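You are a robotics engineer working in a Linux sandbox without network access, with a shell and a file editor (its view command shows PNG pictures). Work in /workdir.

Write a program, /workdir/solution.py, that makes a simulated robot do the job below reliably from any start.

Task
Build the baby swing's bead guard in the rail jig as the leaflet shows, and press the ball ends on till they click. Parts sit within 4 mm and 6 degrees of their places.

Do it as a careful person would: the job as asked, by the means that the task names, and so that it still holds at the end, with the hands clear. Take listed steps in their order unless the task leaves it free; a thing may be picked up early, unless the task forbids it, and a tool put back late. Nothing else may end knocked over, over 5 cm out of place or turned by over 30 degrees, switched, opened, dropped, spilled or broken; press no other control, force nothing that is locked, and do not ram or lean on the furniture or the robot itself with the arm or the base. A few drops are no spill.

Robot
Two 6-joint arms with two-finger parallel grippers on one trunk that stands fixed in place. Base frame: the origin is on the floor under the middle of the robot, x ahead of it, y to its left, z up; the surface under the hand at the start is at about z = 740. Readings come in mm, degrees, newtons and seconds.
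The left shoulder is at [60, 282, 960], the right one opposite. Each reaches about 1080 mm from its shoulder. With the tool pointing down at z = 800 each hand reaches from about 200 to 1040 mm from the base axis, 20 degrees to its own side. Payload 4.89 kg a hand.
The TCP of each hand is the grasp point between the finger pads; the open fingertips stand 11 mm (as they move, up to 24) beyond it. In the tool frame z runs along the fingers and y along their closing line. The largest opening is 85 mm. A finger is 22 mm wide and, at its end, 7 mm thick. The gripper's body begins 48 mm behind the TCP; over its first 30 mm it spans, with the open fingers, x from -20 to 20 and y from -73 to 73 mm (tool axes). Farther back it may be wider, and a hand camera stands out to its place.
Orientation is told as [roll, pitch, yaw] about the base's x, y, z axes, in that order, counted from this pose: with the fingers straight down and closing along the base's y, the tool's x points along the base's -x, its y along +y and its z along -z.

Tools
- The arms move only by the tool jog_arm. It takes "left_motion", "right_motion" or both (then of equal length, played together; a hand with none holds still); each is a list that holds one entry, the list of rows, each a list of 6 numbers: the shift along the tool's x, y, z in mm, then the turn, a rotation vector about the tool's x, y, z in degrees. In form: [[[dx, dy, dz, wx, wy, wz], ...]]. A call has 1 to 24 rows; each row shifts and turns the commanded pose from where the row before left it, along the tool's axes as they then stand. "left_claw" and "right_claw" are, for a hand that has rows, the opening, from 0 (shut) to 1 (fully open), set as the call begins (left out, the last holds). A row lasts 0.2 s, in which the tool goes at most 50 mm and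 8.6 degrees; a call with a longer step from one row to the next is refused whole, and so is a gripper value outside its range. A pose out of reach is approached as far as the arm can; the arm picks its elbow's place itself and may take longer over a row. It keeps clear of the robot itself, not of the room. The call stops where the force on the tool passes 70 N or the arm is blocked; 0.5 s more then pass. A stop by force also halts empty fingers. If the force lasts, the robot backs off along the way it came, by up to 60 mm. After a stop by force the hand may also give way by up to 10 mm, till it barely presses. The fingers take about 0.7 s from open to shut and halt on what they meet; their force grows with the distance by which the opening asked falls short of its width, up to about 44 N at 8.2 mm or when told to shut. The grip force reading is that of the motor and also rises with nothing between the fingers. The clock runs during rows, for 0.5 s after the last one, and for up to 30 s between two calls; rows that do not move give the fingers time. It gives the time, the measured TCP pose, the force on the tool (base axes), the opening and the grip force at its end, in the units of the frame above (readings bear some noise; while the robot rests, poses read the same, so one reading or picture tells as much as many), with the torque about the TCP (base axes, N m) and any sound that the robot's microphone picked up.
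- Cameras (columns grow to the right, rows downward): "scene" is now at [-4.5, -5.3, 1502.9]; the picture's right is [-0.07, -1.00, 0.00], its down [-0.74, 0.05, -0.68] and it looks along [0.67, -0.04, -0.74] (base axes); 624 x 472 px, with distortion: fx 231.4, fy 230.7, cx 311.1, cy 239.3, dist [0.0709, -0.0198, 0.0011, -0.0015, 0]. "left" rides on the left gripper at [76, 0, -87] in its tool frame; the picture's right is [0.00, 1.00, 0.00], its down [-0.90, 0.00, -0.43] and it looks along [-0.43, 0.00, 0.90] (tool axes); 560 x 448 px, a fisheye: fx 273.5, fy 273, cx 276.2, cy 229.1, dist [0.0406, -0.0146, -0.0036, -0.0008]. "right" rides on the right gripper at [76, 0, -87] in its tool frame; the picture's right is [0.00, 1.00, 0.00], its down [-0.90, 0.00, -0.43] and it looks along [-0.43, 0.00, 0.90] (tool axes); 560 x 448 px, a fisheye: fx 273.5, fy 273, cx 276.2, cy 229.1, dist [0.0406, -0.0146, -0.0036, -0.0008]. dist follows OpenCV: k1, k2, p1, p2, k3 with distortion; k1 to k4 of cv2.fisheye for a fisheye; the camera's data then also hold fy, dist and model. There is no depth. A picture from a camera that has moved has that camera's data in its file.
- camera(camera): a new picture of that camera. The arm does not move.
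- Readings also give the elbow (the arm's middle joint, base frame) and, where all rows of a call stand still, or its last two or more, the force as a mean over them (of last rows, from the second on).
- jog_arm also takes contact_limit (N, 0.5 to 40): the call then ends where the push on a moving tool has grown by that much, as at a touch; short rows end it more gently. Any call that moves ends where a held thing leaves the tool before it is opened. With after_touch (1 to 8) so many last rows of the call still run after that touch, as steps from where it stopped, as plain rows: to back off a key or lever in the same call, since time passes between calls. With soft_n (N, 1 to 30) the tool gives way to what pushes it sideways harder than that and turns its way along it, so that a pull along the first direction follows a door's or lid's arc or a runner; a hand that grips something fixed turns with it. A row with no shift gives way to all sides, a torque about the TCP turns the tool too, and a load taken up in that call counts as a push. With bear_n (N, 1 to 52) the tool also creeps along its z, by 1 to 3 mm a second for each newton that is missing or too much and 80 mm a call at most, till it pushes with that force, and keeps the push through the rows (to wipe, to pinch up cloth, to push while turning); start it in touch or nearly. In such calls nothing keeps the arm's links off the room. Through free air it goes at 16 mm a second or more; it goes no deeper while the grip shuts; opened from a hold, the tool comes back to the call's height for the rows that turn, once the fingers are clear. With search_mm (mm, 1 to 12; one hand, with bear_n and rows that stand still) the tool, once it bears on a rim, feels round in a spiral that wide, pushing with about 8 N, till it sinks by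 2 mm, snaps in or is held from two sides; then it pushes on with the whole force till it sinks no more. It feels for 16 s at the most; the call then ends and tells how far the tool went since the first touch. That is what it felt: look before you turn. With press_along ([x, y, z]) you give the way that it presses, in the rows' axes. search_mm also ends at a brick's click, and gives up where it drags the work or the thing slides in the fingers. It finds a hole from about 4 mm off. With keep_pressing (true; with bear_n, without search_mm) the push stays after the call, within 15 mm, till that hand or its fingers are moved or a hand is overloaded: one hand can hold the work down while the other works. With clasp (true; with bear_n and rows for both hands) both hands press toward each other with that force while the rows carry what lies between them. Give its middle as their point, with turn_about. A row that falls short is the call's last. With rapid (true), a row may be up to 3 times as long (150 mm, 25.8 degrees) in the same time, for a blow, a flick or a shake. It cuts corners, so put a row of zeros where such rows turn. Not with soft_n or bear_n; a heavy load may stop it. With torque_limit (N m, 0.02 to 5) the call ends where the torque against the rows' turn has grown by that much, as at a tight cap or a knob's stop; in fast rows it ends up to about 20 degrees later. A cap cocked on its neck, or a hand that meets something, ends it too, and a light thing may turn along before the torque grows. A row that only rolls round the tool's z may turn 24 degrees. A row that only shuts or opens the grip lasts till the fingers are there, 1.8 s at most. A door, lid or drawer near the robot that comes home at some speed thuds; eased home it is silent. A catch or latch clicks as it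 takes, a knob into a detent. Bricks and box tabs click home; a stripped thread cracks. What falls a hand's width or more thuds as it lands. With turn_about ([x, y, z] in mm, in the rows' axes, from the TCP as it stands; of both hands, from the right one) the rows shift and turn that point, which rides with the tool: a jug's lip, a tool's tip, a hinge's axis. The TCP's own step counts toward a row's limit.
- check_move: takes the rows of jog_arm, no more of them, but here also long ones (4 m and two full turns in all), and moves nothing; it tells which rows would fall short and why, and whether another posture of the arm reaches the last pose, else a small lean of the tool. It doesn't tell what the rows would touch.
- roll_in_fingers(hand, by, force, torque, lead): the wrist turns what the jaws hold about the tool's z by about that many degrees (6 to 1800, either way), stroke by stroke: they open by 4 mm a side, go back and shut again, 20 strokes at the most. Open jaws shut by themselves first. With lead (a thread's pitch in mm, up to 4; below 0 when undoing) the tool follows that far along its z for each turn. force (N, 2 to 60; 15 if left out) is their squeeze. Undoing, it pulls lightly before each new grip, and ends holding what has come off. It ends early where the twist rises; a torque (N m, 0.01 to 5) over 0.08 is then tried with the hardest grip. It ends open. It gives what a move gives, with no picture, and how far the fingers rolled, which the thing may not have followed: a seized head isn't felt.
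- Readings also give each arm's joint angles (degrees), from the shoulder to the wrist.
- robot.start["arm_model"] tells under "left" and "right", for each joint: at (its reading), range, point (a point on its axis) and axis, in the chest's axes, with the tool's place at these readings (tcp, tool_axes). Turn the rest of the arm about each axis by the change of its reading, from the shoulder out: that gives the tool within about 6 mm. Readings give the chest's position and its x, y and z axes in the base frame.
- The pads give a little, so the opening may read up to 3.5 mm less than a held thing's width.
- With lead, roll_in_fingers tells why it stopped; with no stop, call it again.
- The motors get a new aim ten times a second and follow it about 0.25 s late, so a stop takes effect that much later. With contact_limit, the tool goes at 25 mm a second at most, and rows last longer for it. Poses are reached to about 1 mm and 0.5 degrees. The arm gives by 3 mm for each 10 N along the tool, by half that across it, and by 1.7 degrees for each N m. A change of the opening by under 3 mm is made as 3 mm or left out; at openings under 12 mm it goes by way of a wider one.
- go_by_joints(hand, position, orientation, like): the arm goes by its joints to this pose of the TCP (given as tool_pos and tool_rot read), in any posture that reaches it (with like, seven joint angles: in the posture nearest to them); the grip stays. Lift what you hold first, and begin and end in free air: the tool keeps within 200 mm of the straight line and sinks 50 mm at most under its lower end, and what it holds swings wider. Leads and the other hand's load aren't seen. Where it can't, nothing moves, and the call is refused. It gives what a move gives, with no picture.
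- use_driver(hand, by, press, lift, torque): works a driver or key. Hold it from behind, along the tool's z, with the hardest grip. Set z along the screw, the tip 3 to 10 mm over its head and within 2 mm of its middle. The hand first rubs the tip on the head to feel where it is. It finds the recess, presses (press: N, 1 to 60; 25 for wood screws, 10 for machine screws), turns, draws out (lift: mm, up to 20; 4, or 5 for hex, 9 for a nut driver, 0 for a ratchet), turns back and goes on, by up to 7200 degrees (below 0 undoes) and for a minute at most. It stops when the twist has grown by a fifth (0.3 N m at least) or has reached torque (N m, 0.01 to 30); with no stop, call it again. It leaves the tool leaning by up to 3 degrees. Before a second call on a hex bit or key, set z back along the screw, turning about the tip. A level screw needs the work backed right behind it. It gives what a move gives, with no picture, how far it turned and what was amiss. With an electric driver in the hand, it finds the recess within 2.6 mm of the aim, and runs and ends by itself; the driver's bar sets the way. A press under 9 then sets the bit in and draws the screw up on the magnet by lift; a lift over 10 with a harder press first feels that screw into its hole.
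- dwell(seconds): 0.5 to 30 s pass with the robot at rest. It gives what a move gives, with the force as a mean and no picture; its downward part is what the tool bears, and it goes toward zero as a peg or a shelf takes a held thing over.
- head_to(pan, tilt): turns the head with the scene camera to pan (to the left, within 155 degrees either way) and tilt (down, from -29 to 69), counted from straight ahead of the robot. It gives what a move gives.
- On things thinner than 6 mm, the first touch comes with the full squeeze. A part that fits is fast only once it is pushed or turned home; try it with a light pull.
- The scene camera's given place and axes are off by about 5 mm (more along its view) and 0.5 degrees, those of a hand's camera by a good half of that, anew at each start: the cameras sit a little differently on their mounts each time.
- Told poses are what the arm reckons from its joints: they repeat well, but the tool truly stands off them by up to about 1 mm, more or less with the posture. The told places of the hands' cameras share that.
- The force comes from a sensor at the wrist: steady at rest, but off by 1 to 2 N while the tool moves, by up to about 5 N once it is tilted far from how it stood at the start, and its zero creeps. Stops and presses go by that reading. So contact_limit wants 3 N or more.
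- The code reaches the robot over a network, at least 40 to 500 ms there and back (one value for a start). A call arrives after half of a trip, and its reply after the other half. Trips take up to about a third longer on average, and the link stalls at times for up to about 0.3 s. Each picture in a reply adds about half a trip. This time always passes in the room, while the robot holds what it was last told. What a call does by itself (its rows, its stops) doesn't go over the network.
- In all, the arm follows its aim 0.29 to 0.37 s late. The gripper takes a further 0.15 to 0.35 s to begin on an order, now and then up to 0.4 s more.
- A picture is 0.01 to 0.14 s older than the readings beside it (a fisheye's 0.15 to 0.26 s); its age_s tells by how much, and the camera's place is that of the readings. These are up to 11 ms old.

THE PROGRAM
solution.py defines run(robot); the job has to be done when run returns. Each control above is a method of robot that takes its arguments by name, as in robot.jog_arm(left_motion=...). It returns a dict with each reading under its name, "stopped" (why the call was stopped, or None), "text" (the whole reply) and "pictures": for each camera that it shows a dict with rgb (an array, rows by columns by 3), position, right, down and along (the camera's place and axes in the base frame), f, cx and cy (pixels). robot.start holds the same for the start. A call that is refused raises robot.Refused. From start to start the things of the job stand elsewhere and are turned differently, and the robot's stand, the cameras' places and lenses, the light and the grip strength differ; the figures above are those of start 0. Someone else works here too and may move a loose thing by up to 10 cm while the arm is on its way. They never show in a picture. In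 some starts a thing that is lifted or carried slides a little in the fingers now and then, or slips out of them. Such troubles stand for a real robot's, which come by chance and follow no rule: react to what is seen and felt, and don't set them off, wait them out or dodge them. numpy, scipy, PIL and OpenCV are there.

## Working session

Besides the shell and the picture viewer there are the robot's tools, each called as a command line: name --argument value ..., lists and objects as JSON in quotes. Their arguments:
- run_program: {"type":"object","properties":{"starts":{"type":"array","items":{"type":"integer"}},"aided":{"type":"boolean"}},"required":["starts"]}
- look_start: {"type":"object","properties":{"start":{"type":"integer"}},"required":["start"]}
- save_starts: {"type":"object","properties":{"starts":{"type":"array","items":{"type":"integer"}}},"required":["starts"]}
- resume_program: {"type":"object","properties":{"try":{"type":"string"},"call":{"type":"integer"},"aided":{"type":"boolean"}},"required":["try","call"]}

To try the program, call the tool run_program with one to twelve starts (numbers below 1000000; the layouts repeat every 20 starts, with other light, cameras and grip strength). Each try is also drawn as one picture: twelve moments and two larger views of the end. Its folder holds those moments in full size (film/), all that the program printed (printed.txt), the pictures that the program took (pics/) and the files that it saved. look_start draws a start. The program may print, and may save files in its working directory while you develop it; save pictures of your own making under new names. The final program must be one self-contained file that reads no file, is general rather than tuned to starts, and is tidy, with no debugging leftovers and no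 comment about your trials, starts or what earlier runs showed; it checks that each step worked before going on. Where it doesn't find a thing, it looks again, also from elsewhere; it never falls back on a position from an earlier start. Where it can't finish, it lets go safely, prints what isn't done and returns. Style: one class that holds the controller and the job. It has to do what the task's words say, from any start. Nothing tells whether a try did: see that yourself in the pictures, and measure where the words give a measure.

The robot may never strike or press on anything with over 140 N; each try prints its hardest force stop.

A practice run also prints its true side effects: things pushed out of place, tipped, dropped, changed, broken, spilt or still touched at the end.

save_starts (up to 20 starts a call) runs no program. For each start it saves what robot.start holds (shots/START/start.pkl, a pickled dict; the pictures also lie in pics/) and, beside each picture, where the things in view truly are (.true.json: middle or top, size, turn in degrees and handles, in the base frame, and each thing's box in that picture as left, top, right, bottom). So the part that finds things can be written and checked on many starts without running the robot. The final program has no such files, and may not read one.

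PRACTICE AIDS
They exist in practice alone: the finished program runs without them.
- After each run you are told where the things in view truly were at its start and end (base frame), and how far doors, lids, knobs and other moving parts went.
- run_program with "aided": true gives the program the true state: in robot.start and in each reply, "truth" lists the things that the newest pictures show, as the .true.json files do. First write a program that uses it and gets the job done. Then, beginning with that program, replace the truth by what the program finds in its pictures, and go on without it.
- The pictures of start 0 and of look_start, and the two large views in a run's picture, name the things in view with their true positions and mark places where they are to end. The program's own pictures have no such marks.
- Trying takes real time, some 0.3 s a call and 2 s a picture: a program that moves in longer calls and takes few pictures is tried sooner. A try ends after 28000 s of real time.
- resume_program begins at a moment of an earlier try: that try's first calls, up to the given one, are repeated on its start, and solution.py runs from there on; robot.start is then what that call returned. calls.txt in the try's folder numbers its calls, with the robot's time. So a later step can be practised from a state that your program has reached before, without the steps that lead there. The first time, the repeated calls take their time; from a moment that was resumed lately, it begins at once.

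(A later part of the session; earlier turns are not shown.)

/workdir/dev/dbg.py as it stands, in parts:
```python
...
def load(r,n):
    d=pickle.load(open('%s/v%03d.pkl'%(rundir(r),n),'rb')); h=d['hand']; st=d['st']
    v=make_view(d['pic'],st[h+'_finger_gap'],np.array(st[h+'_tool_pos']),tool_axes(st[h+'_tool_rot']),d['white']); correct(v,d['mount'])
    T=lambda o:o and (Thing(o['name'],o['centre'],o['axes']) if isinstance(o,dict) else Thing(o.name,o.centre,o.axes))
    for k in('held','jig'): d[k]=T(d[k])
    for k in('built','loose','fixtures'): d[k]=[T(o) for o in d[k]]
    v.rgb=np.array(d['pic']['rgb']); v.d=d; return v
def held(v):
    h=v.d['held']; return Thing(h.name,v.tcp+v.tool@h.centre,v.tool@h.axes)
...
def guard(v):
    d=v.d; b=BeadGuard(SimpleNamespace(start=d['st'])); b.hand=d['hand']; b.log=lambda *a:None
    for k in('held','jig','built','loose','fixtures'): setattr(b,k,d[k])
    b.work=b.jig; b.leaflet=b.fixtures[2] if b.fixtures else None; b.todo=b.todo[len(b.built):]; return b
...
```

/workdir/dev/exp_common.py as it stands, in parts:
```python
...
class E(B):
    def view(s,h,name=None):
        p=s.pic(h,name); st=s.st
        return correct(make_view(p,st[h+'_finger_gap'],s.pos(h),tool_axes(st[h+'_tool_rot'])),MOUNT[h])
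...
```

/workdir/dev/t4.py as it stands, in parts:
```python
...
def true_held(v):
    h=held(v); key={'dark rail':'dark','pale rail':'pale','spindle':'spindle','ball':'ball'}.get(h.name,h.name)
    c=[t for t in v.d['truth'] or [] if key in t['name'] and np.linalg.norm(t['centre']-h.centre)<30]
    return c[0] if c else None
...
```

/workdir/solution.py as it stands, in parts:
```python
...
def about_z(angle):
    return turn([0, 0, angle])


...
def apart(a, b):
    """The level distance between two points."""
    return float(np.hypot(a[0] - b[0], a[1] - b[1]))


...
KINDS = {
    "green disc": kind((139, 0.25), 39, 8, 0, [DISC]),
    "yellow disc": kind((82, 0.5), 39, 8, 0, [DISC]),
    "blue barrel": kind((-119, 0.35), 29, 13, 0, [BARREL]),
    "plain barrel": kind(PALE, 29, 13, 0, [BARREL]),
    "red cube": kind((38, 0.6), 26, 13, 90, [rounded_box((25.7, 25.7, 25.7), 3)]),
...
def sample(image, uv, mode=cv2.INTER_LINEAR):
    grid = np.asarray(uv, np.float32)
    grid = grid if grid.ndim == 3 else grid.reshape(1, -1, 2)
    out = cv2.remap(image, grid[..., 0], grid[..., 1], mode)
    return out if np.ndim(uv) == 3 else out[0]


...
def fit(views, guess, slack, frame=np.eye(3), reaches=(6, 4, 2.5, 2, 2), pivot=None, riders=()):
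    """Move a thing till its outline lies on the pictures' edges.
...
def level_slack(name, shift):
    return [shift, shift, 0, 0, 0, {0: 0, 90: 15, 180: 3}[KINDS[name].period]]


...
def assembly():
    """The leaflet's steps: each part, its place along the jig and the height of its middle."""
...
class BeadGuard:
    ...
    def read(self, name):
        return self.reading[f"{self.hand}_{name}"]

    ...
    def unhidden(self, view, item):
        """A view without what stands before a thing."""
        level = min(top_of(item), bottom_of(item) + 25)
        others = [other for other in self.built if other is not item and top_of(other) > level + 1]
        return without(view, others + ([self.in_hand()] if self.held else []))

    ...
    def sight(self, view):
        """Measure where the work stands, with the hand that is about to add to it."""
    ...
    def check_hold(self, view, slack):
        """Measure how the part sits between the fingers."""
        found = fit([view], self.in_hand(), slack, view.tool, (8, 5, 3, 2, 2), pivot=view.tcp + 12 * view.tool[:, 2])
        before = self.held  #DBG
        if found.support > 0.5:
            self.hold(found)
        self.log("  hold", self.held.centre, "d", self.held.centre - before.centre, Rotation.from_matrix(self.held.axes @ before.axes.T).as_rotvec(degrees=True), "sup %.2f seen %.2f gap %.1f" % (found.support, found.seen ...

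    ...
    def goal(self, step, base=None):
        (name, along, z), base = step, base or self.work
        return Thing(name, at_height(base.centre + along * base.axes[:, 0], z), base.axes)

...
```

View /workdir/v.png

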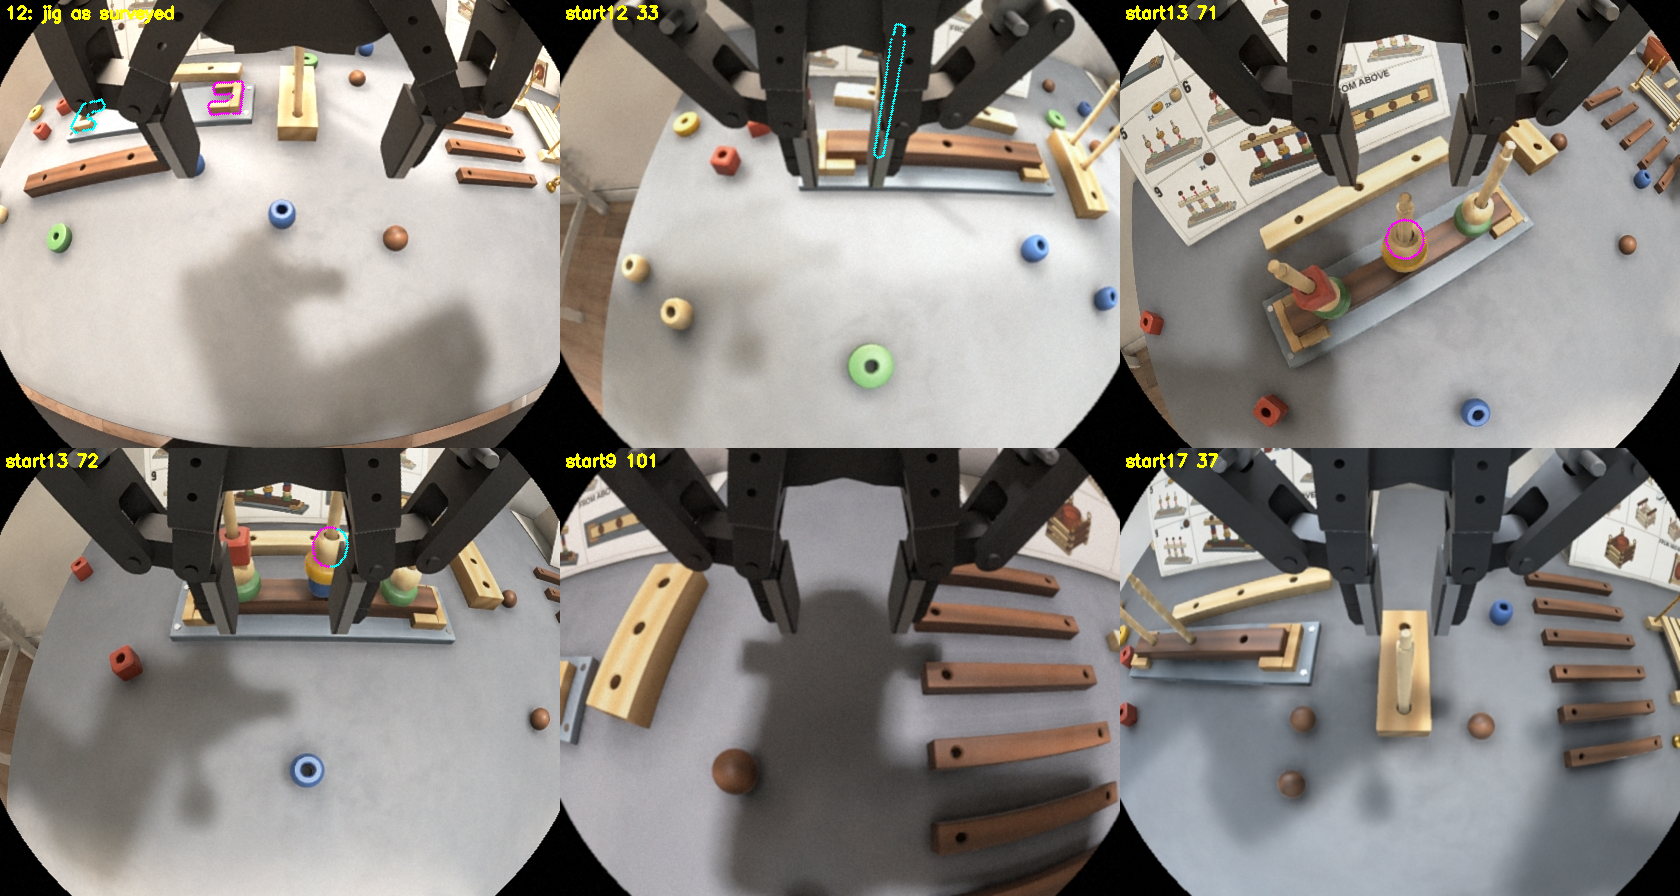

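```bash
cd /workdir/dev; cat > t6.py <<'E'
from dbg import *
import solution,re,collections
NEG=float(sys.argv[1])
def fe(view, uv, normals, hue, reach):
    t = np.arange(-reach - 0.75, reach + 0.76, 0.25)
    line = uv[:, None] + t[None, :, None] * normals[:, None]
    sideways = 0.7 * normals[:, None, ::-1] * [-1, 1]
    profile = sum(sample(view.colour, line + s * sideways, cv2.INTER_CUBIC) for s in (-1, 0, 1)) / 3
    fall, t = profile[:, :-6] - profile[:, 6:], t[3:-3]
    f=fall[..., :2] @ about_z(hue)[:2, 0]
    score = np.maximum(f,-NEG*f if NEG>=0 else f) + 0.2 * np.abs(fall[..., 2])
    rows = np.arange(len(uv))
    best = np.clip((score * (1 - 0.3 * (t / reach) ** 2)).argmax(1), 1, len(t) - 2)
    a, b, c = score[rows, best - 1], score[rows, best], score[rows, best + 1]
    return t[best] + 0.25 * np.clip(0.5 * (a - c) / np.minimum(a - 2 * b + c, -1e-6), -1, 1), b
solution.find_edges=fe
from t4 import true_held
R=collections.defaultdict(list); A=assembly()
for r in sorted(glob.glob('/workdir/runs/01[89]*')):
    if r.endswith('t12'): continue
    log=[l for l in open(r+'/log.txt').read().split('\n') if 'travel' not in l]; last=None
    for i,l in enumerate(log):
        m=re.match(r'\d+ +view (\d+)',l)
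        if not m: continue
        n=int(m.group(1)); nx=log[i+1]
        if ' hold ' in nx:
            v=load(r,n); b=guard(v)
            if v.tcp[2]<800: continue
            t=true_held(v); name=b.held.name; b.check_hold(v,[2, 0.3, 2, 0.5, 3, 0.5 if KINDS[name].period else 0])
            if t: R['hold '+name].append(((t['centre']-v.tcp-[0,0,1.7*(name=='ball')])@v.tool-b.held.centre)[0])
            tr=[t for t in v.d['truth'] if 'dark' in t['name']]
            if b.built and tr and 'rail' not in name: b.sight(v); R['sight'].append(apart(b.work.centre,tr[0]['centre']))
        elif ' measure ' in nx and ('lowered' in log[i-1] or 'pressed' in log[i-1]):
            v=load(r,n); b=guard(v)
            if '018' in r: b.todo=A[len(b.built)-1:]; b.built=b.built[:-1]
            k=len(b.built); p=b.goal(A[k],b.jig)
            F=lambda p: fit([b.unhidden(v,p)],p,level_slack(p.name,2),reaches=(4,2.5,2,2))
            f=F(p); R['in '+p.name].append(f.support); R['inmatch '+p.name].append(f.match)
            b.built.append(p)
            for j in range(k+1,min(k+4,20)):
                if j==k+1 or (j==k+3 and 4<=j<16):
                    q=b.goal(A[j],b.jig); f=F(q)
                    if f.seen>.1: R['out '+q.name].append(f.support*(f.match>.25))
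        elif 'measure spindle' in nx and '821.5' in nx:
            v=load(r,n); b=guard(v); c=eval(nx.split()[3]); g=min(b.loose,key=lambda o:apart(o.centre,c))
            f=fit([load(r,n-1),v],g,level_slack('spindle',2),reaches=(4,2.5,2,2)); R['pick spindle'].append(f.support)
for k in sorted(R):
    a=np.array(R[k])
    if k.startswith('hold') or k=='sight': print(k,'mean %.2f sd %.2f max %.1f'%(a.mean(),a.std(),abs(a).max()),end='; ')
print()
for k in sorted(R):
    if k.startswith('in '): print('%-16s'%k,np.percentile(R[k],[0,10,50]).round(2),'match min %.2f'%min(R['inmatch '+k[3:]]),'absent',np.percentile(R.get('out '+k[3:],[0]),[50,90,100]).round(2))
print('pick spindle',np.percentile(R['pick spindle'],[0,10,50]).round(2))
E
(python t6.py -1 > /tmp/a.txt 2>&1 & python t6.py 0.6 > /tmp/b.txt 2>&1; wait); cat /tmp/a.txt /tmp/b.txt
```

```text
hold blue barrel mean -0.21 sd 0.61 max 1.7; hold dark rail mean -0.38 sd 0.59 max 1.5; hold green disc mean 0.41 sd 0.49 max 1.5; hold pale rail mean -0.32 sd 0.72 max 1.1; hold plain barrel mean -0.73 sd 0.66 max 2.4; hold red cube mean -0.39 sd 0.63 max 1.4; hold spindle mean -0.47 sd 0.60 max 1.5; hold yellow disc mean 0.44 sd 0.62 max 2.0; sight mean 0.84 sd 0.42 max 2.4; 
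in ball          [0.38 0.48 0.68] match min 0.71 absent [0.   0.17 0.33]
in blue barrel   [0.71 0.8  0.93] match min 0.75 absent [0. 0. 0.]
in dark rail     [0.69 0.7  0.74] match min 0.89 absent [0. 0. 0.]
in green disc    [0.83 0.86 0.94] match min 0.68 absent [0. 0. 0.]
in pale rail     [0.69 0.74 0.86] match min 0.30 absent [0.   0.25 0.29]
in plain barrel  [0.32 0.39 0.88] match min 0.82 absent [0.   0.17 0.33]
in red cube      [0.74 0.82 0.96] match min 0.81 absent [0. 0. 0.]
in spindle       [0.72 0.77 0.83] match min 0.71 absent [0.  0.  0.2]
in yellow disc   [0.88 0.96 1.  ] match min 0.54 absent [0. 0. 0.]
pick spindle [0.33 0.43 0.56]
hold blue barrel mean -0.22 sd 0.61 max 1.7; hold dark rail mean -0.50 sd 0.62 max 1.6; hold green disc mean 0.40 sd 0.49 max 1.5; hold pale rail mean -0.36 sd 0.70 max 1.5; hold plain barrel mean -0.74 sd 0.69 max 2.6; hold red cube mean -0.39 sd 0.64 max 1.5; hold spindle mean -0.40 sd 0.59 max 1.5; hold yellow disc mean 0.44 sd 0.61 max 2.0; sight mean 0.82 sd 0.41 max 2.5; 
in ball          [0.6  0.73 0.9 ] match min 0.71 absent [0.   0.19 0.35]
in blue barrel   [0.71 0.79 0.93] match min 0.75 absent [0. 0. 0.]
in dark rail     [0.76 0.76 0.8 ] match min 0.89 absent [0. 0. 0.]
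in green disc    [0.83 0.86 0.94] match min 0.68 absent [0. 0. 0.]
in pale rail     [0.37 0.85 0.9 ] match min 0.36 absent [0.   0.18 0.29]
in plain barrel  [0.38 0.6  0.88] match min 0.80 absent [0.   0.21 0.34]
in red cube      [0.77 0.88 0.96] match min 0.81 absent [0. 0. 0.]
in spindle       [0.75 0.79 0.84] match min 0.72 absent [0.   0.   0.28]
in yellow disc   [0.88 0.96 1.  ] match min 0.54 absent [0. 0. 0.]
pick spindle [0.53 0.65 0.7 ]
```

```bash
cd /workdir; ls; ls dev; cat dev/mk.sh; wc -l dev/p1.py dev/p2.py; cat dev/p1.py
```

```text
dev
m0.png
m1.png
m2.png
m3.png
pics
runs
shots
solution.py
start0
v.png
v2.png
ballfit.py
base.py
cam.py
clear.py
data.py
dbg.py
det.pkl
det.py
exp_common.py
fit1.py
leaf.py
meas1.py
meas2.py
mk.sh
p1.py
p2.py
sheet.py
showdet.py
stats.pkl
stats.py
t0.py
t1.py
t2.py
t3.py
t4.py
t5.py
t6.py
truth.py
vis.py
weak.py
#!/bin/bash
cd /workdir
if [ "$1" = final ]; then cat dev/p1.py dev/p2.py | grep -v '#DBG' | python -c "
import sys,re
s=sys.stdin.read()
s=re.sub(r'\n\n\n+(    [#d@])',r'\n\n\1',s)
sys.stdout.write(s)" > solution.py; else cat dev/p1.py dev/p2.py > solution.py; fi
python -c "import ast;ast.parse(open('/workdir/solution.py').read())" && wc -l solution.py
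  572 dev/p1.py
  548 dev/p2.py
 1120 total
"""Builds the baby swing's bead guard in the rail jig, guided by the hand cameras and by touch."""
import math
from contextlib import suppress
from functools import lru_cache, partial
from itertools import product
from types import SimpleNamespace

import cv2
import numpy as np
from scipy.optimize import least_squares
from scipy.spatial.transform import Rotation

# ---------------------------------------------------------------- geometry (mm, degrees)

TABLE = 740.0
UP = np.array([0.0, 0.0, 1.0])
TOOL_AT_REST = np.diag([-1.0, 1.0, -1.0])


def vec(*values):
    return np.array(values, float)


def turn(rotvec):
    return cv2.Rodrigues(np.radians(np.asarray(rotvec, float)))[0]


def about_z(angle):
    return turn([0, 0, angle])


def tool_axes(rpy):
    return turn([0, 0, rpy[2]]) @ turn([0, rpy[1], 0]) @ turn([rpy[0], 0, 0]) @ TOOL_AT_REST


def heading(direction):
    return float(np.degrees(np.arctan2(direction[1], direction[0])))


def wrap(angle, period=360.0):
    return (angle + period / 2) % period - period / 2


def unit(v):
    return v / (np.linalg.norm(v, axis=-1, keepdims=True) + 1e-12)


def at_height(point, z):
    return vec(point[0], point[1], z)


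def apart(a, b):
    """The level distance between two points."""
    return float(np.hypot(a[0] - b[0], a[1] - b[1]))


def revolve(profile, sides=40):
    angles = np.arange(sides) * 2 * np.pi / sides
    return np.array([[r * np.cos(a), r * np.sin(a), z] for r, z in profile for a in angles])


def barrel(r_mid, r_end, height):
    return revolve([(r_mid - (r_mid - r_end) * s * s, s * height / 2) for s in np.linspace(-1, 1, 9)])


def dome(radius, lowest, step, sides):
    return revolve([(radius * np.cos(a), radius * np.sin(a)) for a in np.radians(range(lowest, 91, step))], sides)


def box(xs, ys, zs):
    return np.array([[x, y, z] for x in xs for y in ys for z in zs], float)


def rounded_box(size, radius):
    corners, ball = box(*[(radius - s / 2, s / 2 - radius) for s in size]), dome(radius, -90, 30, 12)
    return np.unique(np.round([c + p for c in corners for p in ball if (c * p).min() > -1e-6], 4), axis=0)


def finger_reach(gap):
    """How far the fingertips stand beyond the TCP at this opening."""
    return 11.0 + 57.0 * (np.sqrt(1 - ((gap / 2 - 5) / 57.0) ** 2) - 0.753)


# ---------------------------------------------------------------- the parts

def kind(colour, width, middle, period, solids, holes=()):
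    """colour: hue and usual strength; middle: its height over the table; period: of its symmetry (0: round)."""
    return SimpleNamespace(hue=colour[0], strength=colour[1], width=width, middle=middle, period=period,
                           solids=solids, holes=holes)


def rail(colour, height):
    return kind(colour, 30, height / 2, 180, [rounded_box((259.4, 29.7, height - 0.2), 1.5)],
                [revolve([(5.5, height / 2)], 20) + vec(along, 0, 0) for along in HOLES])


def jig_pockets():
    blocks = []
    for end in (-1, 1):
        blocks.append(box((end * 131.2, end * 142.8), (-27.8, 27.8), (-7, 6.4)))
        blocks += [box((end * 101.2, end * 131.2), (s * 16.2, s * 27.8), (-7, 6.4)) for s in (-1, 1)]
    return blocks


HOLES = (80, 0, -80)   # along a rail, from the left
PALE, DARK = (71, 0.2), (51, 0.3)
DISC, BARREL = barrel(19.4, 18, 15.8), barrel(14.4, 11, 26)
SHAFT, PEG = revolve([(5, -73.5), (5, 62.5)], 20), revolve([(3.5, 62.5), (3.5, 73.5)], 20)
KINDS = {
    "green disc": kind((139, 0.25), 39, 8, 0, [DISC]),
    "yellow disc": kind((82, 0.5), 39, 8, 0, [DISC]),
    "blue barrel": kind((-119, 0.35), 29, 13, 0, [BARREL]),
    "plain barrel": kind(PALE, 29, 13, 0, [BARREL]),
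    "red cube": kind((38, 0.6), 26, 13, 90, [rounded_box((25.7, 25.7, 25.7), 3)]),
    "ball": kind(DARK, 28, 10.5, 0, [dome(13.9, -50, 7, 40)]),
    "dark rail": rail(DARK, 26),
    "pale rail": rail(PALE, 20),
    "spindle": kind(PALE, 10, 81.5, 0, [SHAFT, PEG]),
    "jig": kind(PALE, 56, 19, 180, jig_pockets()),
    "plate": kind(PALE, 74, 19, 180, [box((-156, 156), (-38, 38), (-19, -7))]),
    "leaflet": kind(PALE, 420, 0, 360, [np.vstack([box((0, 300), (-212, 212), [0]), box([150], (-212, 212), [260])])]),
    "stand": kind(PALE, 50, 14, 180, [box((-67.4, 67.4), (-25, 25), (-14, 13.5))]),
}

LAYERS = (("green disc", "blue barrel", "green disc"),
          ("plain barrel", "yellow disc", "plain barrel"),
          ("red cube", "plain barrel", "red cube"),
          ("blue barrel", "red cube", "blue barrel"))
BEADS = sorted({name for layer in LAYERS for name in layer})
SMALL = (*BEADS, "ball")
LOWEST_ON_SPINDLE = TABLE + 121   # of the TCP, where the spindle's peg nearly meets the palm


class Thing:
    def __init__(self, name, centre, axes=np.eye(3)):
        self.name, self.centre, self.axes = name, np.array(centre, float), axes


def carried(item, old, new):
    """Where a thing comes to be if it moves along with another."""
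    change = new.axes @ old.axes.T
    return Thing(item.name, new.centre + change @ (item.centre - old.centre), change @ item.axes)


def placed(item, solids=None):
    return [solid @ item.axes.T + item.centre for solid in (KINDS[item.name].solids if solids is None else solids)]


def yaw_of(item):
    return heading(item.axes[:, 0])


# ---------------------------------------------------------------- pictures

OPPONENTS = np.float32([[1, -1, 0], [0.5, 0.5, -1], [1 / 3, 1 / 3, 1 / 3]]).T


def project(view, points):
    """Pixels of points in a hand camera's fisheye picture."""
    x, y, z = np.moveaxis((np.asarray(points, float) - view.origin) @ view.axes, -1, 0)
    k, r = view.dist, np.hypot(x, y) + 1e-9
    t = np.arctan2(r, z)
    t2 = np.minimum(t * t, 1.7)
    s = t * (1 + t2 * (k[0] + t2 * (k[1] + t2 * (k[2] + t2 * k[3])))) / r
    return np.stack([x * s, y * s], -1) * view.focal + view.middle


def sample(image, uv, mode=cv2.INTER_LINEAR):
    grid = np.asarray(uv, np.float32)
    grid = grid if grid.ndim == 3 else grid.reshape(1, -1, 2)
    out = cv2.remap(image, grid[..., 0], grid[..., 1], mode)
    return out if np.ndim(uv) == 3 else out[0]


def in_sight(view, uv):
    return sample(view.open, uv, cv2.INTER_NEAREST) > 0


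def make_view(picture, gap, tcp, tool, white=None):
    """A picture made ready for measuring. white is the table's colour in this camera, if it is known already."""
    view = SimpleNamespace(dist=picture["dist"], focal=vec(picture["f"], picture["fy"]),
                           middle=vec(picture["cx"], picture["cy"]), tcp=tcp, tool=tool)
    view.told = (np.array(picture["position"], float), np.stack([picture[k] for k in ("right", "down", "along")], 1))
    view.origin, view.axes = view.told
    rgb = np.asarray(picture["rgb"], np.float32)
    view.open = clear_of_gripper(view, rgb.shape[:2], gap)
    view.trust = view.open * np.float32(np.where(rgb[..., 1] < 245, 1, 0.3))
    view.colour = rgb @ OPPONENTS
    logs = np.log(cv2.GaussianBlur(rgb, (0, 0), 0.7) + 10)
    view.white = table_colour(view, logs) if white is None else white
    logs -= view.white
    red, green, blue = np.moveaxis(logs, -1, 0)
    clipped = np.clip((rgb[..., 0] - 225) / 20, 0, 1)
    logs[..., 0] += clipped * np.maximum(green + 0.33 * (green - blue) - red, 0)   # the red that bright wood loses
    view.chroma = logs @ OPPONENTS[:, :2]
    return view


def table_colour(view, logs):
    uv = project(view, box(range(350, 750, 10), range(-300, 300, 10), [TABLE]))
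    colours = sample(logs, uv[in_sight(view, uv)])
    colours = colours[colours.max(1) <= np.percentile(colours.max(1), 60)]
    return np.median(colours - colours.mean(1, keepdims=True), 0)


def clear_of_gripper(view, shape, gap):
    """A mask of the pixels that show the room, not the gripper or the lens's rim."""
    rows, cols = np.indices(shape)
    mask = np.zeros(shape, np.uint8)
    mask[3:385, 3:-3] = 1
    mask[np.hypot(cols - view.middle[0], rows - view.middle[1]) > 283] = 0
    tip = finger_reach(gap)
    for side in (-1, 1):
        pad = box((-12, 12.5), (side * (gap / 2 - 1), side * (gap / 2 + 12)), (tip - 60, tip + 2.5))
        links = box((-20, 20), (side * (gap / 2 + 2), side * 90), (tip - 60, tip - 36))
        for solid in (pad, links):
            uv = project(view, view.tcp + solid @ view.tool.T)
            cv2.fillConvexPoly(mask, cv2.convexHull(np.round(uv).astype(np.int32)), 0)
    return mask


def correct(view, mount):
    """Apply a camera's mounting error (shift in mm, turn in degrees, in its own axes)."""
    origin, axes = view.told
    view.origin, view.axes = origin + axes @ mount[:3], axes @ turn(mount[3:])
    return view


def tint(chroma, name):
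    """How well colours match a kind of part, from 0 to 1."""
    part = KINDS[name]
    along, across = np.moveaxis(chroma @ np.float32(about_z(part.hue)[:2, :2]), -1, 0)
    return np.clip(along / part.strength, 0, 1) * np.exp(-(across / (0.045 + 0.13 * np.abs(along))) ** 2)


def outline(view, solids, spacing=2.5):
    """Points along the outline of a union of convex solids, their pixels and the outward normals there."""
    ahead = unit(np.vstack(solids).mean(0) - view.origin)
    across = unit(np.cross(ahead, [0.3, 0.1, 0.2]))
    plane = np.stack([across, np.cross(ahead, across)], 1) * view.focal[0]
    flats = [(s - view.origin) @ plane / np.maximum((s - view.origin) @ ahead, 5)[:, None] for s in solids]
    hulls = [cv2.convexHull(f.astype(np.float32), returnPoints=False).ravel() for f in flats]
    points, tangents = [], []
    for i, (solid, flat, hull) in enumerate(zip(solids, flats, hulls)):
        start, end = hull, np.roll(hull, -1)
        lengths = np.linalg.norm(flat[end] - flat[start], axis=1)
        run = np.r_[0, np.cumsum(lengths)]
        count = min(int(run[-1] / spacing) + 8, 400)
        along = (np.arange(count) + 0.5) * run[-1] / count
        edge = np.searchsorted(run, along) - 1
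        share = ((along - run[edge]) / lengths[edge])[:, None]
        a, b = start[edge], end[edge]
        spot, keep = flat[a] + share * (flat[b] - flat[a]), np.ones(count, bool)
        for j, (other, ring) in enumerate(zip(flats, hulls)):
            if j != i:
                side = unit(np.roll(other[ring], -1, 0) - other[ring])
                offset = spot[:, None] - other[ring]
                keep &= (offset[..., 0] * side[:, 1] - offset[..., 1] * side[:, 0]).max(1) > 1.5
        points.append((solid[a] + share * (solid[b] - solid[a]))[keep])
        tangents.append(unit(solid[b] - solid[a])[keep])
    points, tangents = np.vstack(points), np.vstack(tangents)
    uv = project(view, points)
    step = unit(project(view, points + 0.1 * tangents) - uv)
    return points, uv, np.stack([step[:, 1], -step[:, 0]], 1)


def contours(view, item):
    """A thing's outline and the rims of its holes, with the normals pointing off the material."""
    rims = [outline(view, [rim]) for rim in placed(item, KINDS[item.name].holes)]
    return [np.vstack(column) for column in zip(outline(view, placed(item)), *[(p, uv, -n) for p, uv, n in rims])]


def find_edges(view, uv, normals, hue, reach):
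    """Along each normal, the offset at which the thing's colour ends, and how sharply it does."""
    t = np.arange(-reach - 0.75, reach + 0.76, 0.25)
    line = uv[:, None] + t[None, :, None] * normals[:, None]
    sideways = 0.7 * normals[:, None, ::-1] * [-1, 1]
    profile = sum(sample(view.colour, line + s * sideways, cv2.INTER_CUBIC) for s in (-1, 0, 1)) / 3
    fall, t = profile[:, :-6] - profile[:, 6:], t[3:-3]
    score = fall[..., :2] @ about_z(hue)[:2, 0] + 0.2 * np.abs(fall[..., 2])
    rows = np.arange(len(uv))
    best = np.clip((score * (1 - 0.3 * (t / reach) ** 2)).argmax(1), 1, len(t) - 2)
    a, b, c = score[rows, best - 1], score[rows, best], score[rows, best + 1]
    return t[best] + 0.25 * np.clip(0.5 * (a - c) / np.minimum(a - 2 * b + c, -1e-6), -1, 1), b


def fit(views, guess, slack, frame=np.eye(3), reaches=(6, 4, 2.5, 2, 2), pivot=None, riders=()):
    """Move a thing till its outline lies on the pictures' edges.

    slack: how far it may be off along and about the axes of frame (0 holds it).
    riders: further pairs of a view and a thing that moves along with this one.
    In the result, seen is the share of the outline in sight, support the share of that which met
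    an edge, and match how well the colour inside the outline suits the thing."""
    item = Thing(guess.name, guess.centre, guess.axes)
    slack, total = np.array(slack, float), np.zeros(6)
    arm = np.zeros(3) if pivot is None else (pivot - guess.centre) @ guess.axes
    for reach in reaches:
        rows, offsets, strengths, colours, count = [], [], [], [], 0
        hinge = item.centre + item.axes @ arm
        for view, part in [(view, guess) for view in views] + list(riders):
            points, uv, normals = contours(view, carried(part, guess, item))
            count += len(uv)
            keep = in_sight(view, uv)
            if keep.sum() < 4:
                continue
            points, uv, normals = points[keep], uv[keep], normals[keep]
            offset, strength = find_edges(view, uv, normals, KINDS[part.name].hue, reach)
            pull = np.stack([((project(view, points + 0.1 * e) - uv) * normals).sum(1) * 10 for e in np.eye(3)], 1)
            rows.append(np.c_[pull @ frame, np.radians(np.cross(points - hinge, pull) @ frame)] * slack)
            offsets.append(offset)
            strengths.append(strength)
            inside = uv - normals * 3 * np.linalg.norm(pull, axis=1, keepdims=True)
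            colours.append(tint(sample(view.chroma, inside), part.name))
        if not rows:
            item.support = item.seen = item.match = 0.0
            return item
        rows, offsets, strengths = np.vstack(rows), np.concatenate(offsets), np.concatenate(strengths)
        step, sharp = np.zeros(6), np.clip(strengths / 8, 0.01, 1) ** 2
        for _ in range(8):
            weight = sharp / (1 + ((offsets - rows @ step) / (reach / 5)) ** 2)
            normal = rows.T @ (rows * weight[:, None]) + np.eye(6)
            step = np.linalg.solve(normal, rows.T @ (weight * offsets) - total)
        total += step
        move = step * slack
        item.axes = turn(frame @ move[3:]) @ item.axes
        item.centre = hinge + frame @ move[:3] - item.axes @ arm
        item.support = float(np.mean((np.abs(offsets - rows @ step) < 0.8) & (strengths > 3.5)))
        item.seen = len(offsets) / count
        item.match = float(np.mean(np.concatenate(colours)))
    return item


# ---------------------------------------------------------------- finding things on the table

CELL = 3.0


def template(name, yaw):
    """A top view of a kind of part that rewards its colour inside its outline and punishes it just outside."""
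    solids = [s[:, :2] / CELL for s in placed(Thing(name, (0, 0, 0), about_z(yaw)))]
    half = int(np.abs(np.vstack(solids)).max()) + 7
    inside = np.zeros((2 * half + 1, 2 * half + 1), np.uint8)
    for solid in solids:
        cv2.fillConvexPoly(inside, cv2.convexHull(np.int32(np.round((solid + half) * 16))), 1, shift=4)
    distance = cv2.distanceTransform(1 - inside, cv2.DIST_L2, 3)
    margin = (distance > 1.5) & (distance < 5)
    return np.float32(inside / inside.sum() - margin / margin.sum())


def scan(views, name, middle, span, count):
    """The likeliest places of a kind of part within span of middle, judged by colour alone."""
    part, steps = KINDS[name], np.arange(-span, span, CELL)
    grid = np.dstack([*np.meshgrid(middle[0] + steps, middle[1] + steps), np.full((len(steps),) * 2, TABLE + part.middle)])
    total, weights = 0.0, 1e-3
    for view in views:
        uv = project(view, grid)
        weight = sample(view.trust, uv) * unit(view.origin - grid)[..., 2] ** 6
        total, weights = total + weight * tint(sample(view.chroma, uv), name), weights + weight
    yaws = np.arange(0, part.period or 1, 15 if part.period == 90 else 4)
    scores = np.array([cv2.filter2D(np.float32(total / weights), -1, template(name, yaw)) for yaw in yaws])
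    best = scores.max(0)
    peaks = np.argwhere((best == cv2.dilate(best, np.ones((13, 13)))) & (best > 0.12))
    peaks = sorted(map(tuple, peaks), key=lambda peak: -best[peak])[:count]
    return [(Thing(name, grid[peak], about_z(yaws[scores[:, peak[0], peak[1]].argmax()])), best[peak]) for peak in peaks]


def best_views(views, item, count=2):
    def merit(view):
        return in_sight(view, outline(view, placed(item), 10)[1]).mean() ** 2 * unit(view.origin - item.centre)[2]
    return sorted(views, key=merit, reverse=True)[:count]


def level_slack(name, shift):
    return [shift, shift, 0, 0, 0, {0: 0, 90: 15, 180: 3}[KINDS[name].period]]


def find(views, name, middle, span, count):
    """Parts of one kind that stand on the table, the surest first."""
    found = []
    for guess, score in scan(views, name, middle, span, count + 4):
        fits = [fit([view], guess, level_slack(name, 5)) for view in best_views(views, guess)]
        item = max(fits, key=lambda f: f.support * f.seen)
        item.quality = item.support ** 2 * item.seen * np.sqrt(score * item.match)
        found.append(item)
    return sorted(found, key=lambda item: -item.quality)


def find_leaflet(views, jig):
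    """The leaflet leans behind the jig: it is where the paper is brighter than the table along its lower rim."""
    slope, square = vec(0.5, 0, 0.866), wrap(yaw_of(jig) - 90, 180)
    foot = box([0], range(-195, 200, 30), [0])
    sides = [(s * slope + vec(0, 210 * side, 0), vec(0, 7 * side, 0)) for s in range(20, 150, 20) for side in (-1, 1)]
    inner = np.vstack([foot + 8 * slope, [point - out for point, out in sides]])
    outer = np.vstack([foot - vec(7, 0, 0), [point + out for point, out in sides]])
    places = at_height(jig.centre, TABLE) + box(range(100, 260, 5), range(-120, 121, 5), [0]) @ about_z(square).T
    turns = [about_z(square + angle) for angle in range(-6, 7, 3)]
    scores = np.zeros((len(turns), len(places)))
    for view, (index, axes) in product(views, enumerate(turns)):
        a, b = (project(view, places[:, None] + rim @ axes.T) for rim in (inner, outer))
        contrast = np.log((sample(view.colour, a)[..., 2] + 10) / (sample(view.colour, b)[..., 2] + 10))
        scores[index] += (np.clip(contrast, -0.3, 0.3) * in_sight(view, a) * in_sight(view, b)).sum(1)
    index, place = np.unravel_index(scores.argmax(), scores.shape)
    return Thing("leaflet", places[place], turns[index])


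def without(view, things):
    """A copy of a view with the pixels that show these things left out."""
    view, free = SimpleNamespace(**vars(view)), np.ones_like(view.open)
    for item in things:
        uv = outline(view, [np.vstack(placed(item))])[1]
        cv2.fillPoly(free, [np.int32(np.round(uv))], 0)
    free = cv2.erode(free, np.ones((5, 5)))
    view.open, view.trust = view.open * free, view.trust * free
    return view


def calibrate(views, beads, mount):
    """The mounting error of a camera that makes its views of some beads agree with each other."""
    beads = [Thing(bead.name, bead.centre, bead.axes) for bead in beads]
    for reaches in ((12, 8, 4, 2.5, 2), (4, 2.5, 2)):
        sightings = []
        for view, (index, bead) in product(views, enumerate(beads)):
            if np.linalg.norm(bead.centre - correct(view, mount).origin) < 420:
                found = fit([view], bead, level_slack(bead.name, 8), reaches=reaches)
                if found.support > 0.8 and found.seen > 0.97:
                    sightings.append((view, index, project(view, found.centre)))
        if len(sightings) < 8:
            return None

        def misfit(x):
            shifts = x[6:].reshape(-1, 2) @ np.eye(2, 3)
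            errors = [project(correct(view, x[:6]), beads[i].centre + shifts[i]) - uv for view, i, uv in sightings]
            return np.concatenate([*errors, 0.15 * x[:6] / [3, 3, 3, 0.3, 0.3, 0.3], 0.01 * x[6:]])
        x = least_squares(misfit, np.r_[mount, np.zeros(2 * len(beads))], loss="soft_l1", f_scale=0.3).x
        mount = x[:6]
        for bead, shift in zip(beads, x[6:].reshape(-1, 2)):
            bead.centre[:2] += shift
    return mount


# ---------------------------------------------------------------- reach and room
# A pose is the TCP's x, y, z, roll, pitch and yaw.

SIDE = {"left": 1, "right": -1}
LEANS = (0, 12, -12, 24, -24, 32)


def tool_pose(point, yaw=0.0, lean=0.0):
    return vec(*point, 0, -lean, yaw)


def raised(pose, by):
    return pose + vec(0, 0, by, 0, 0, 0)


def at_level(pose, z):
    return raised(pose, z - pose[2])


def stretch(hand, pose):
    """How far the wrist is from the shoulder at this pose; infinite where the arm can't take it."""
    side, (ax, ay, az) = SIDE[hand], tool_axes(pose[3:])[:, 2]
    x, y, z = pose[:3] - vec(60 + 242 * ax, 420 * side + 242 * ay, 960 + 242 * az)
    azimuth = math.atan2(y, x) + side * math.asin(min(133 / math.hypot(x, y), 1))
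    nx, ny = -math.sin(azimuth), math.cos(azimuth)
    link = vec(az * ny, -az * nx, ay * nx - ax * ny)
    length = math.hypot(*vec(x + 133 * side * nx, y + 133 * side * ny, z) + 100 * link / math.hypot(*link))
    return length if 175 < length < 806 and abs(pose[5] - math.degrees(azimuth)) < 163 else np.inf


def block(xs, ys, zs):
    """Points all over the faces of a box."""
    points = box(*[np.linspace(a, b, int((b - a) / 9) + 2) for a, b in (xs, ys, zs)])
    return np.unique(points[((points == points.min(0)) | (points == points.max(0))).any(1)], axis=0)


@lru_cache
def gripper_points(gap):
    """Points all over the gripper, its camera and the wrist, in the tool's axes."""
    tip, half = finger_reach(gap), gap / 2
    finger = np.vstack([block((-11, 11), (half, half + 7), (-15, tip)), block((-8, 8), (half, half + 13), (-15, tip - 8)),
                        block((-20, 20), (10, half + 14), (-60, -14)), block((-10, 10), (half, half + 33), (-45, -18)),
                        block((-13, 13), (20, 52 + half / 2), (-62, -45)), block((-13, 13), (20, 70), (-88, -62))])
    body = revolve([(45, z) for z in (-200, -160, -120, -90, -56)] + [(30, -56), (15, -56)])
    return np.vstack([finger, finger * [1, -1, 1], body, block((-20, 20), (-30, 30), (-48, -48)),
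                      block((45, 98), (-26, 26), (-110, -68))])


def off_leaflet(leaflet, points):
    """The least level distance from points to the leaflet, which stands like a tent."""
    x, y, z = ((points - leaflet.centre) @ leaflet.axes).T
    depth = 150 - 0.577 * (z - 3)
    return np.hypot(np.maximum(np.abs(x - 150) - depth, 0), np.maximum(np.abs(y) - 212, 0))[depth > 0].min(initial=255)


def room(things):
    """A function that tells the least level distance from points to any of these things that is as high."""
    leaflets = [item for item in things if item.name == "leaflet"]
    solids = [solid for item in things if item not in leaflets for solid in placed(item)]
    tops = [np.round(solid[:, 2].max()) for solid in solids]
    levels, corner = np.unique(tops), vec(100, -650)
    free, maps = np.ones((650, 550), np.uint8), [np.full((650, 550), 255, np.uint8)]
    for level in levels[::-1]:
        for solid in (solid for solid, top in zip(solids, tops) if top == level):
            cv2.fillConvexPoly(free, cv2.convexHull(np.int32(np.round((solid[:, :2] - corner) * 8))), 0, shift=4)
        maps.insert(0, cv2.convertScaleAbs(cv2.distanceTransform(free, cv2.DIST_L2, 3), alpha=2))
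    maps = np.array(maps)

    def distance(points):
        cols, rows = np.clip(np.round((points[:, :2] - corner) / 2), 0, (549, 649)).astype(int).T
        least = float(maps[np.searchsorted(levels, points[:, 2] - 3), rows, cols].min())
        return min([least] + [off_leaflet(leaflet, points) for leaflet in leaflets])
    return distance


def in_pose(points, pose):
    return pose[:3] + points @ tool_axes(pose[3:]).T


def top_of(item):
    return np.vstack(placed(item))[:, 2].max()


def bottom_of(item):
    return np.vstack(placed(item))[:, 2].min()


def yaws_for(name, base):
    period = KINDS[name].period
    return [yaw for yaw in (base + period * np.arange(-6, 7) if period else np.arange(-165, 166, 15)) if abs(yaw) < 172]


def grasp_pose(item, yaw, lean, shift):
    """The fingertips stand just over the table; a cube and a spindle are taken higher up, to go lower on the jig."""
    tips = bottom_of(item) + {"red cube": 12, "spindle": 96, "pale rail": 6, "dark rail": 6}.get(item.name, 3)
    angle = np.radians(lean)
    z = tips + finger_reach(KINDS[item.name].width) * np.cos(angle) + 11 * abs(np.sin(angle))
    point = item.centre + shift * item.axes[:, 0] - 12 * tool_axes([0, -lean, yaw])[:, 2]
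    return tool_pose(at_height(point, z), yaw, lean)


def comfort(hand, pose, high, distance, gap):
    """The cost of going down to a pose from a height: it grows with a stretched arm and with little room."""
    length = max(stretch(hand, pose), stretch(hand, at_level(pose, high)))
    if length == np.inf:
        return np.inf
    free = distance(in_pose(gripper_points(gap), pose))
    return max(length - 770, 0) / 8 + max(14 - free, 0) ** 2 / 3 + (100 if free < 2 else 0) + abs(pose[5]) / 45


def plan_move(item, goal, around_item, around_goal):
    """The easiest way to take a thing up and to set it upright at its goal: a hand, a grasp and a last yaw."""
    best, long = SimpleNamespace(cost=np.inf), "rail" in item.name
    high = 940 if item.name == "spindle" else 960
    for hand, lean, shift, play in product(SIDE, LEANS, (0, -20, 20, -40, 40) if long else (0,), (14, 8)):
        gap = KINDS[item.name].width + play
        base = abs(lean) / 2 + (3 if lean < 0 else 0) + abs(shift) / 5 + (14 - play)
        if base >= best.cost:
            continue
        grasps = [grasp_pose(item, yaw, lean, shift) for yaw in yaws_for(item.name, yaw_of(item))]
        costs = [base + comfort(hand, grasp, high, around_item, gap) for grasp in grasps]
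        for index in np.argsort(costs)[:2 if long else 1]:
            grasp = grasps[index]
            for yaw in yaws_for(item.name, yaw_of(goal)) if costs[index] < best.cost else ():
                point = goal.centre + about_z(yaw - grasp[5]) @ (grasp[:3] - item.centre)
                if item.name in BEADS and bottom_of(goal) > TABLE + 5:
                    point[2] = max(point[2], LOWEST_ON_SPINDLE)
                cost = costs[index] + comfort(hand, tool_pose(point, yaw, lean), high, around_goal, gap)
                if cost < best.cost:
                    best = SimpleNamespace(cost=cost, hand=hand, item=item, gap=gap, yaw=grasp[5], lean=lean,
                                           shift=shift, last_yaw=yaw)
    return best
```

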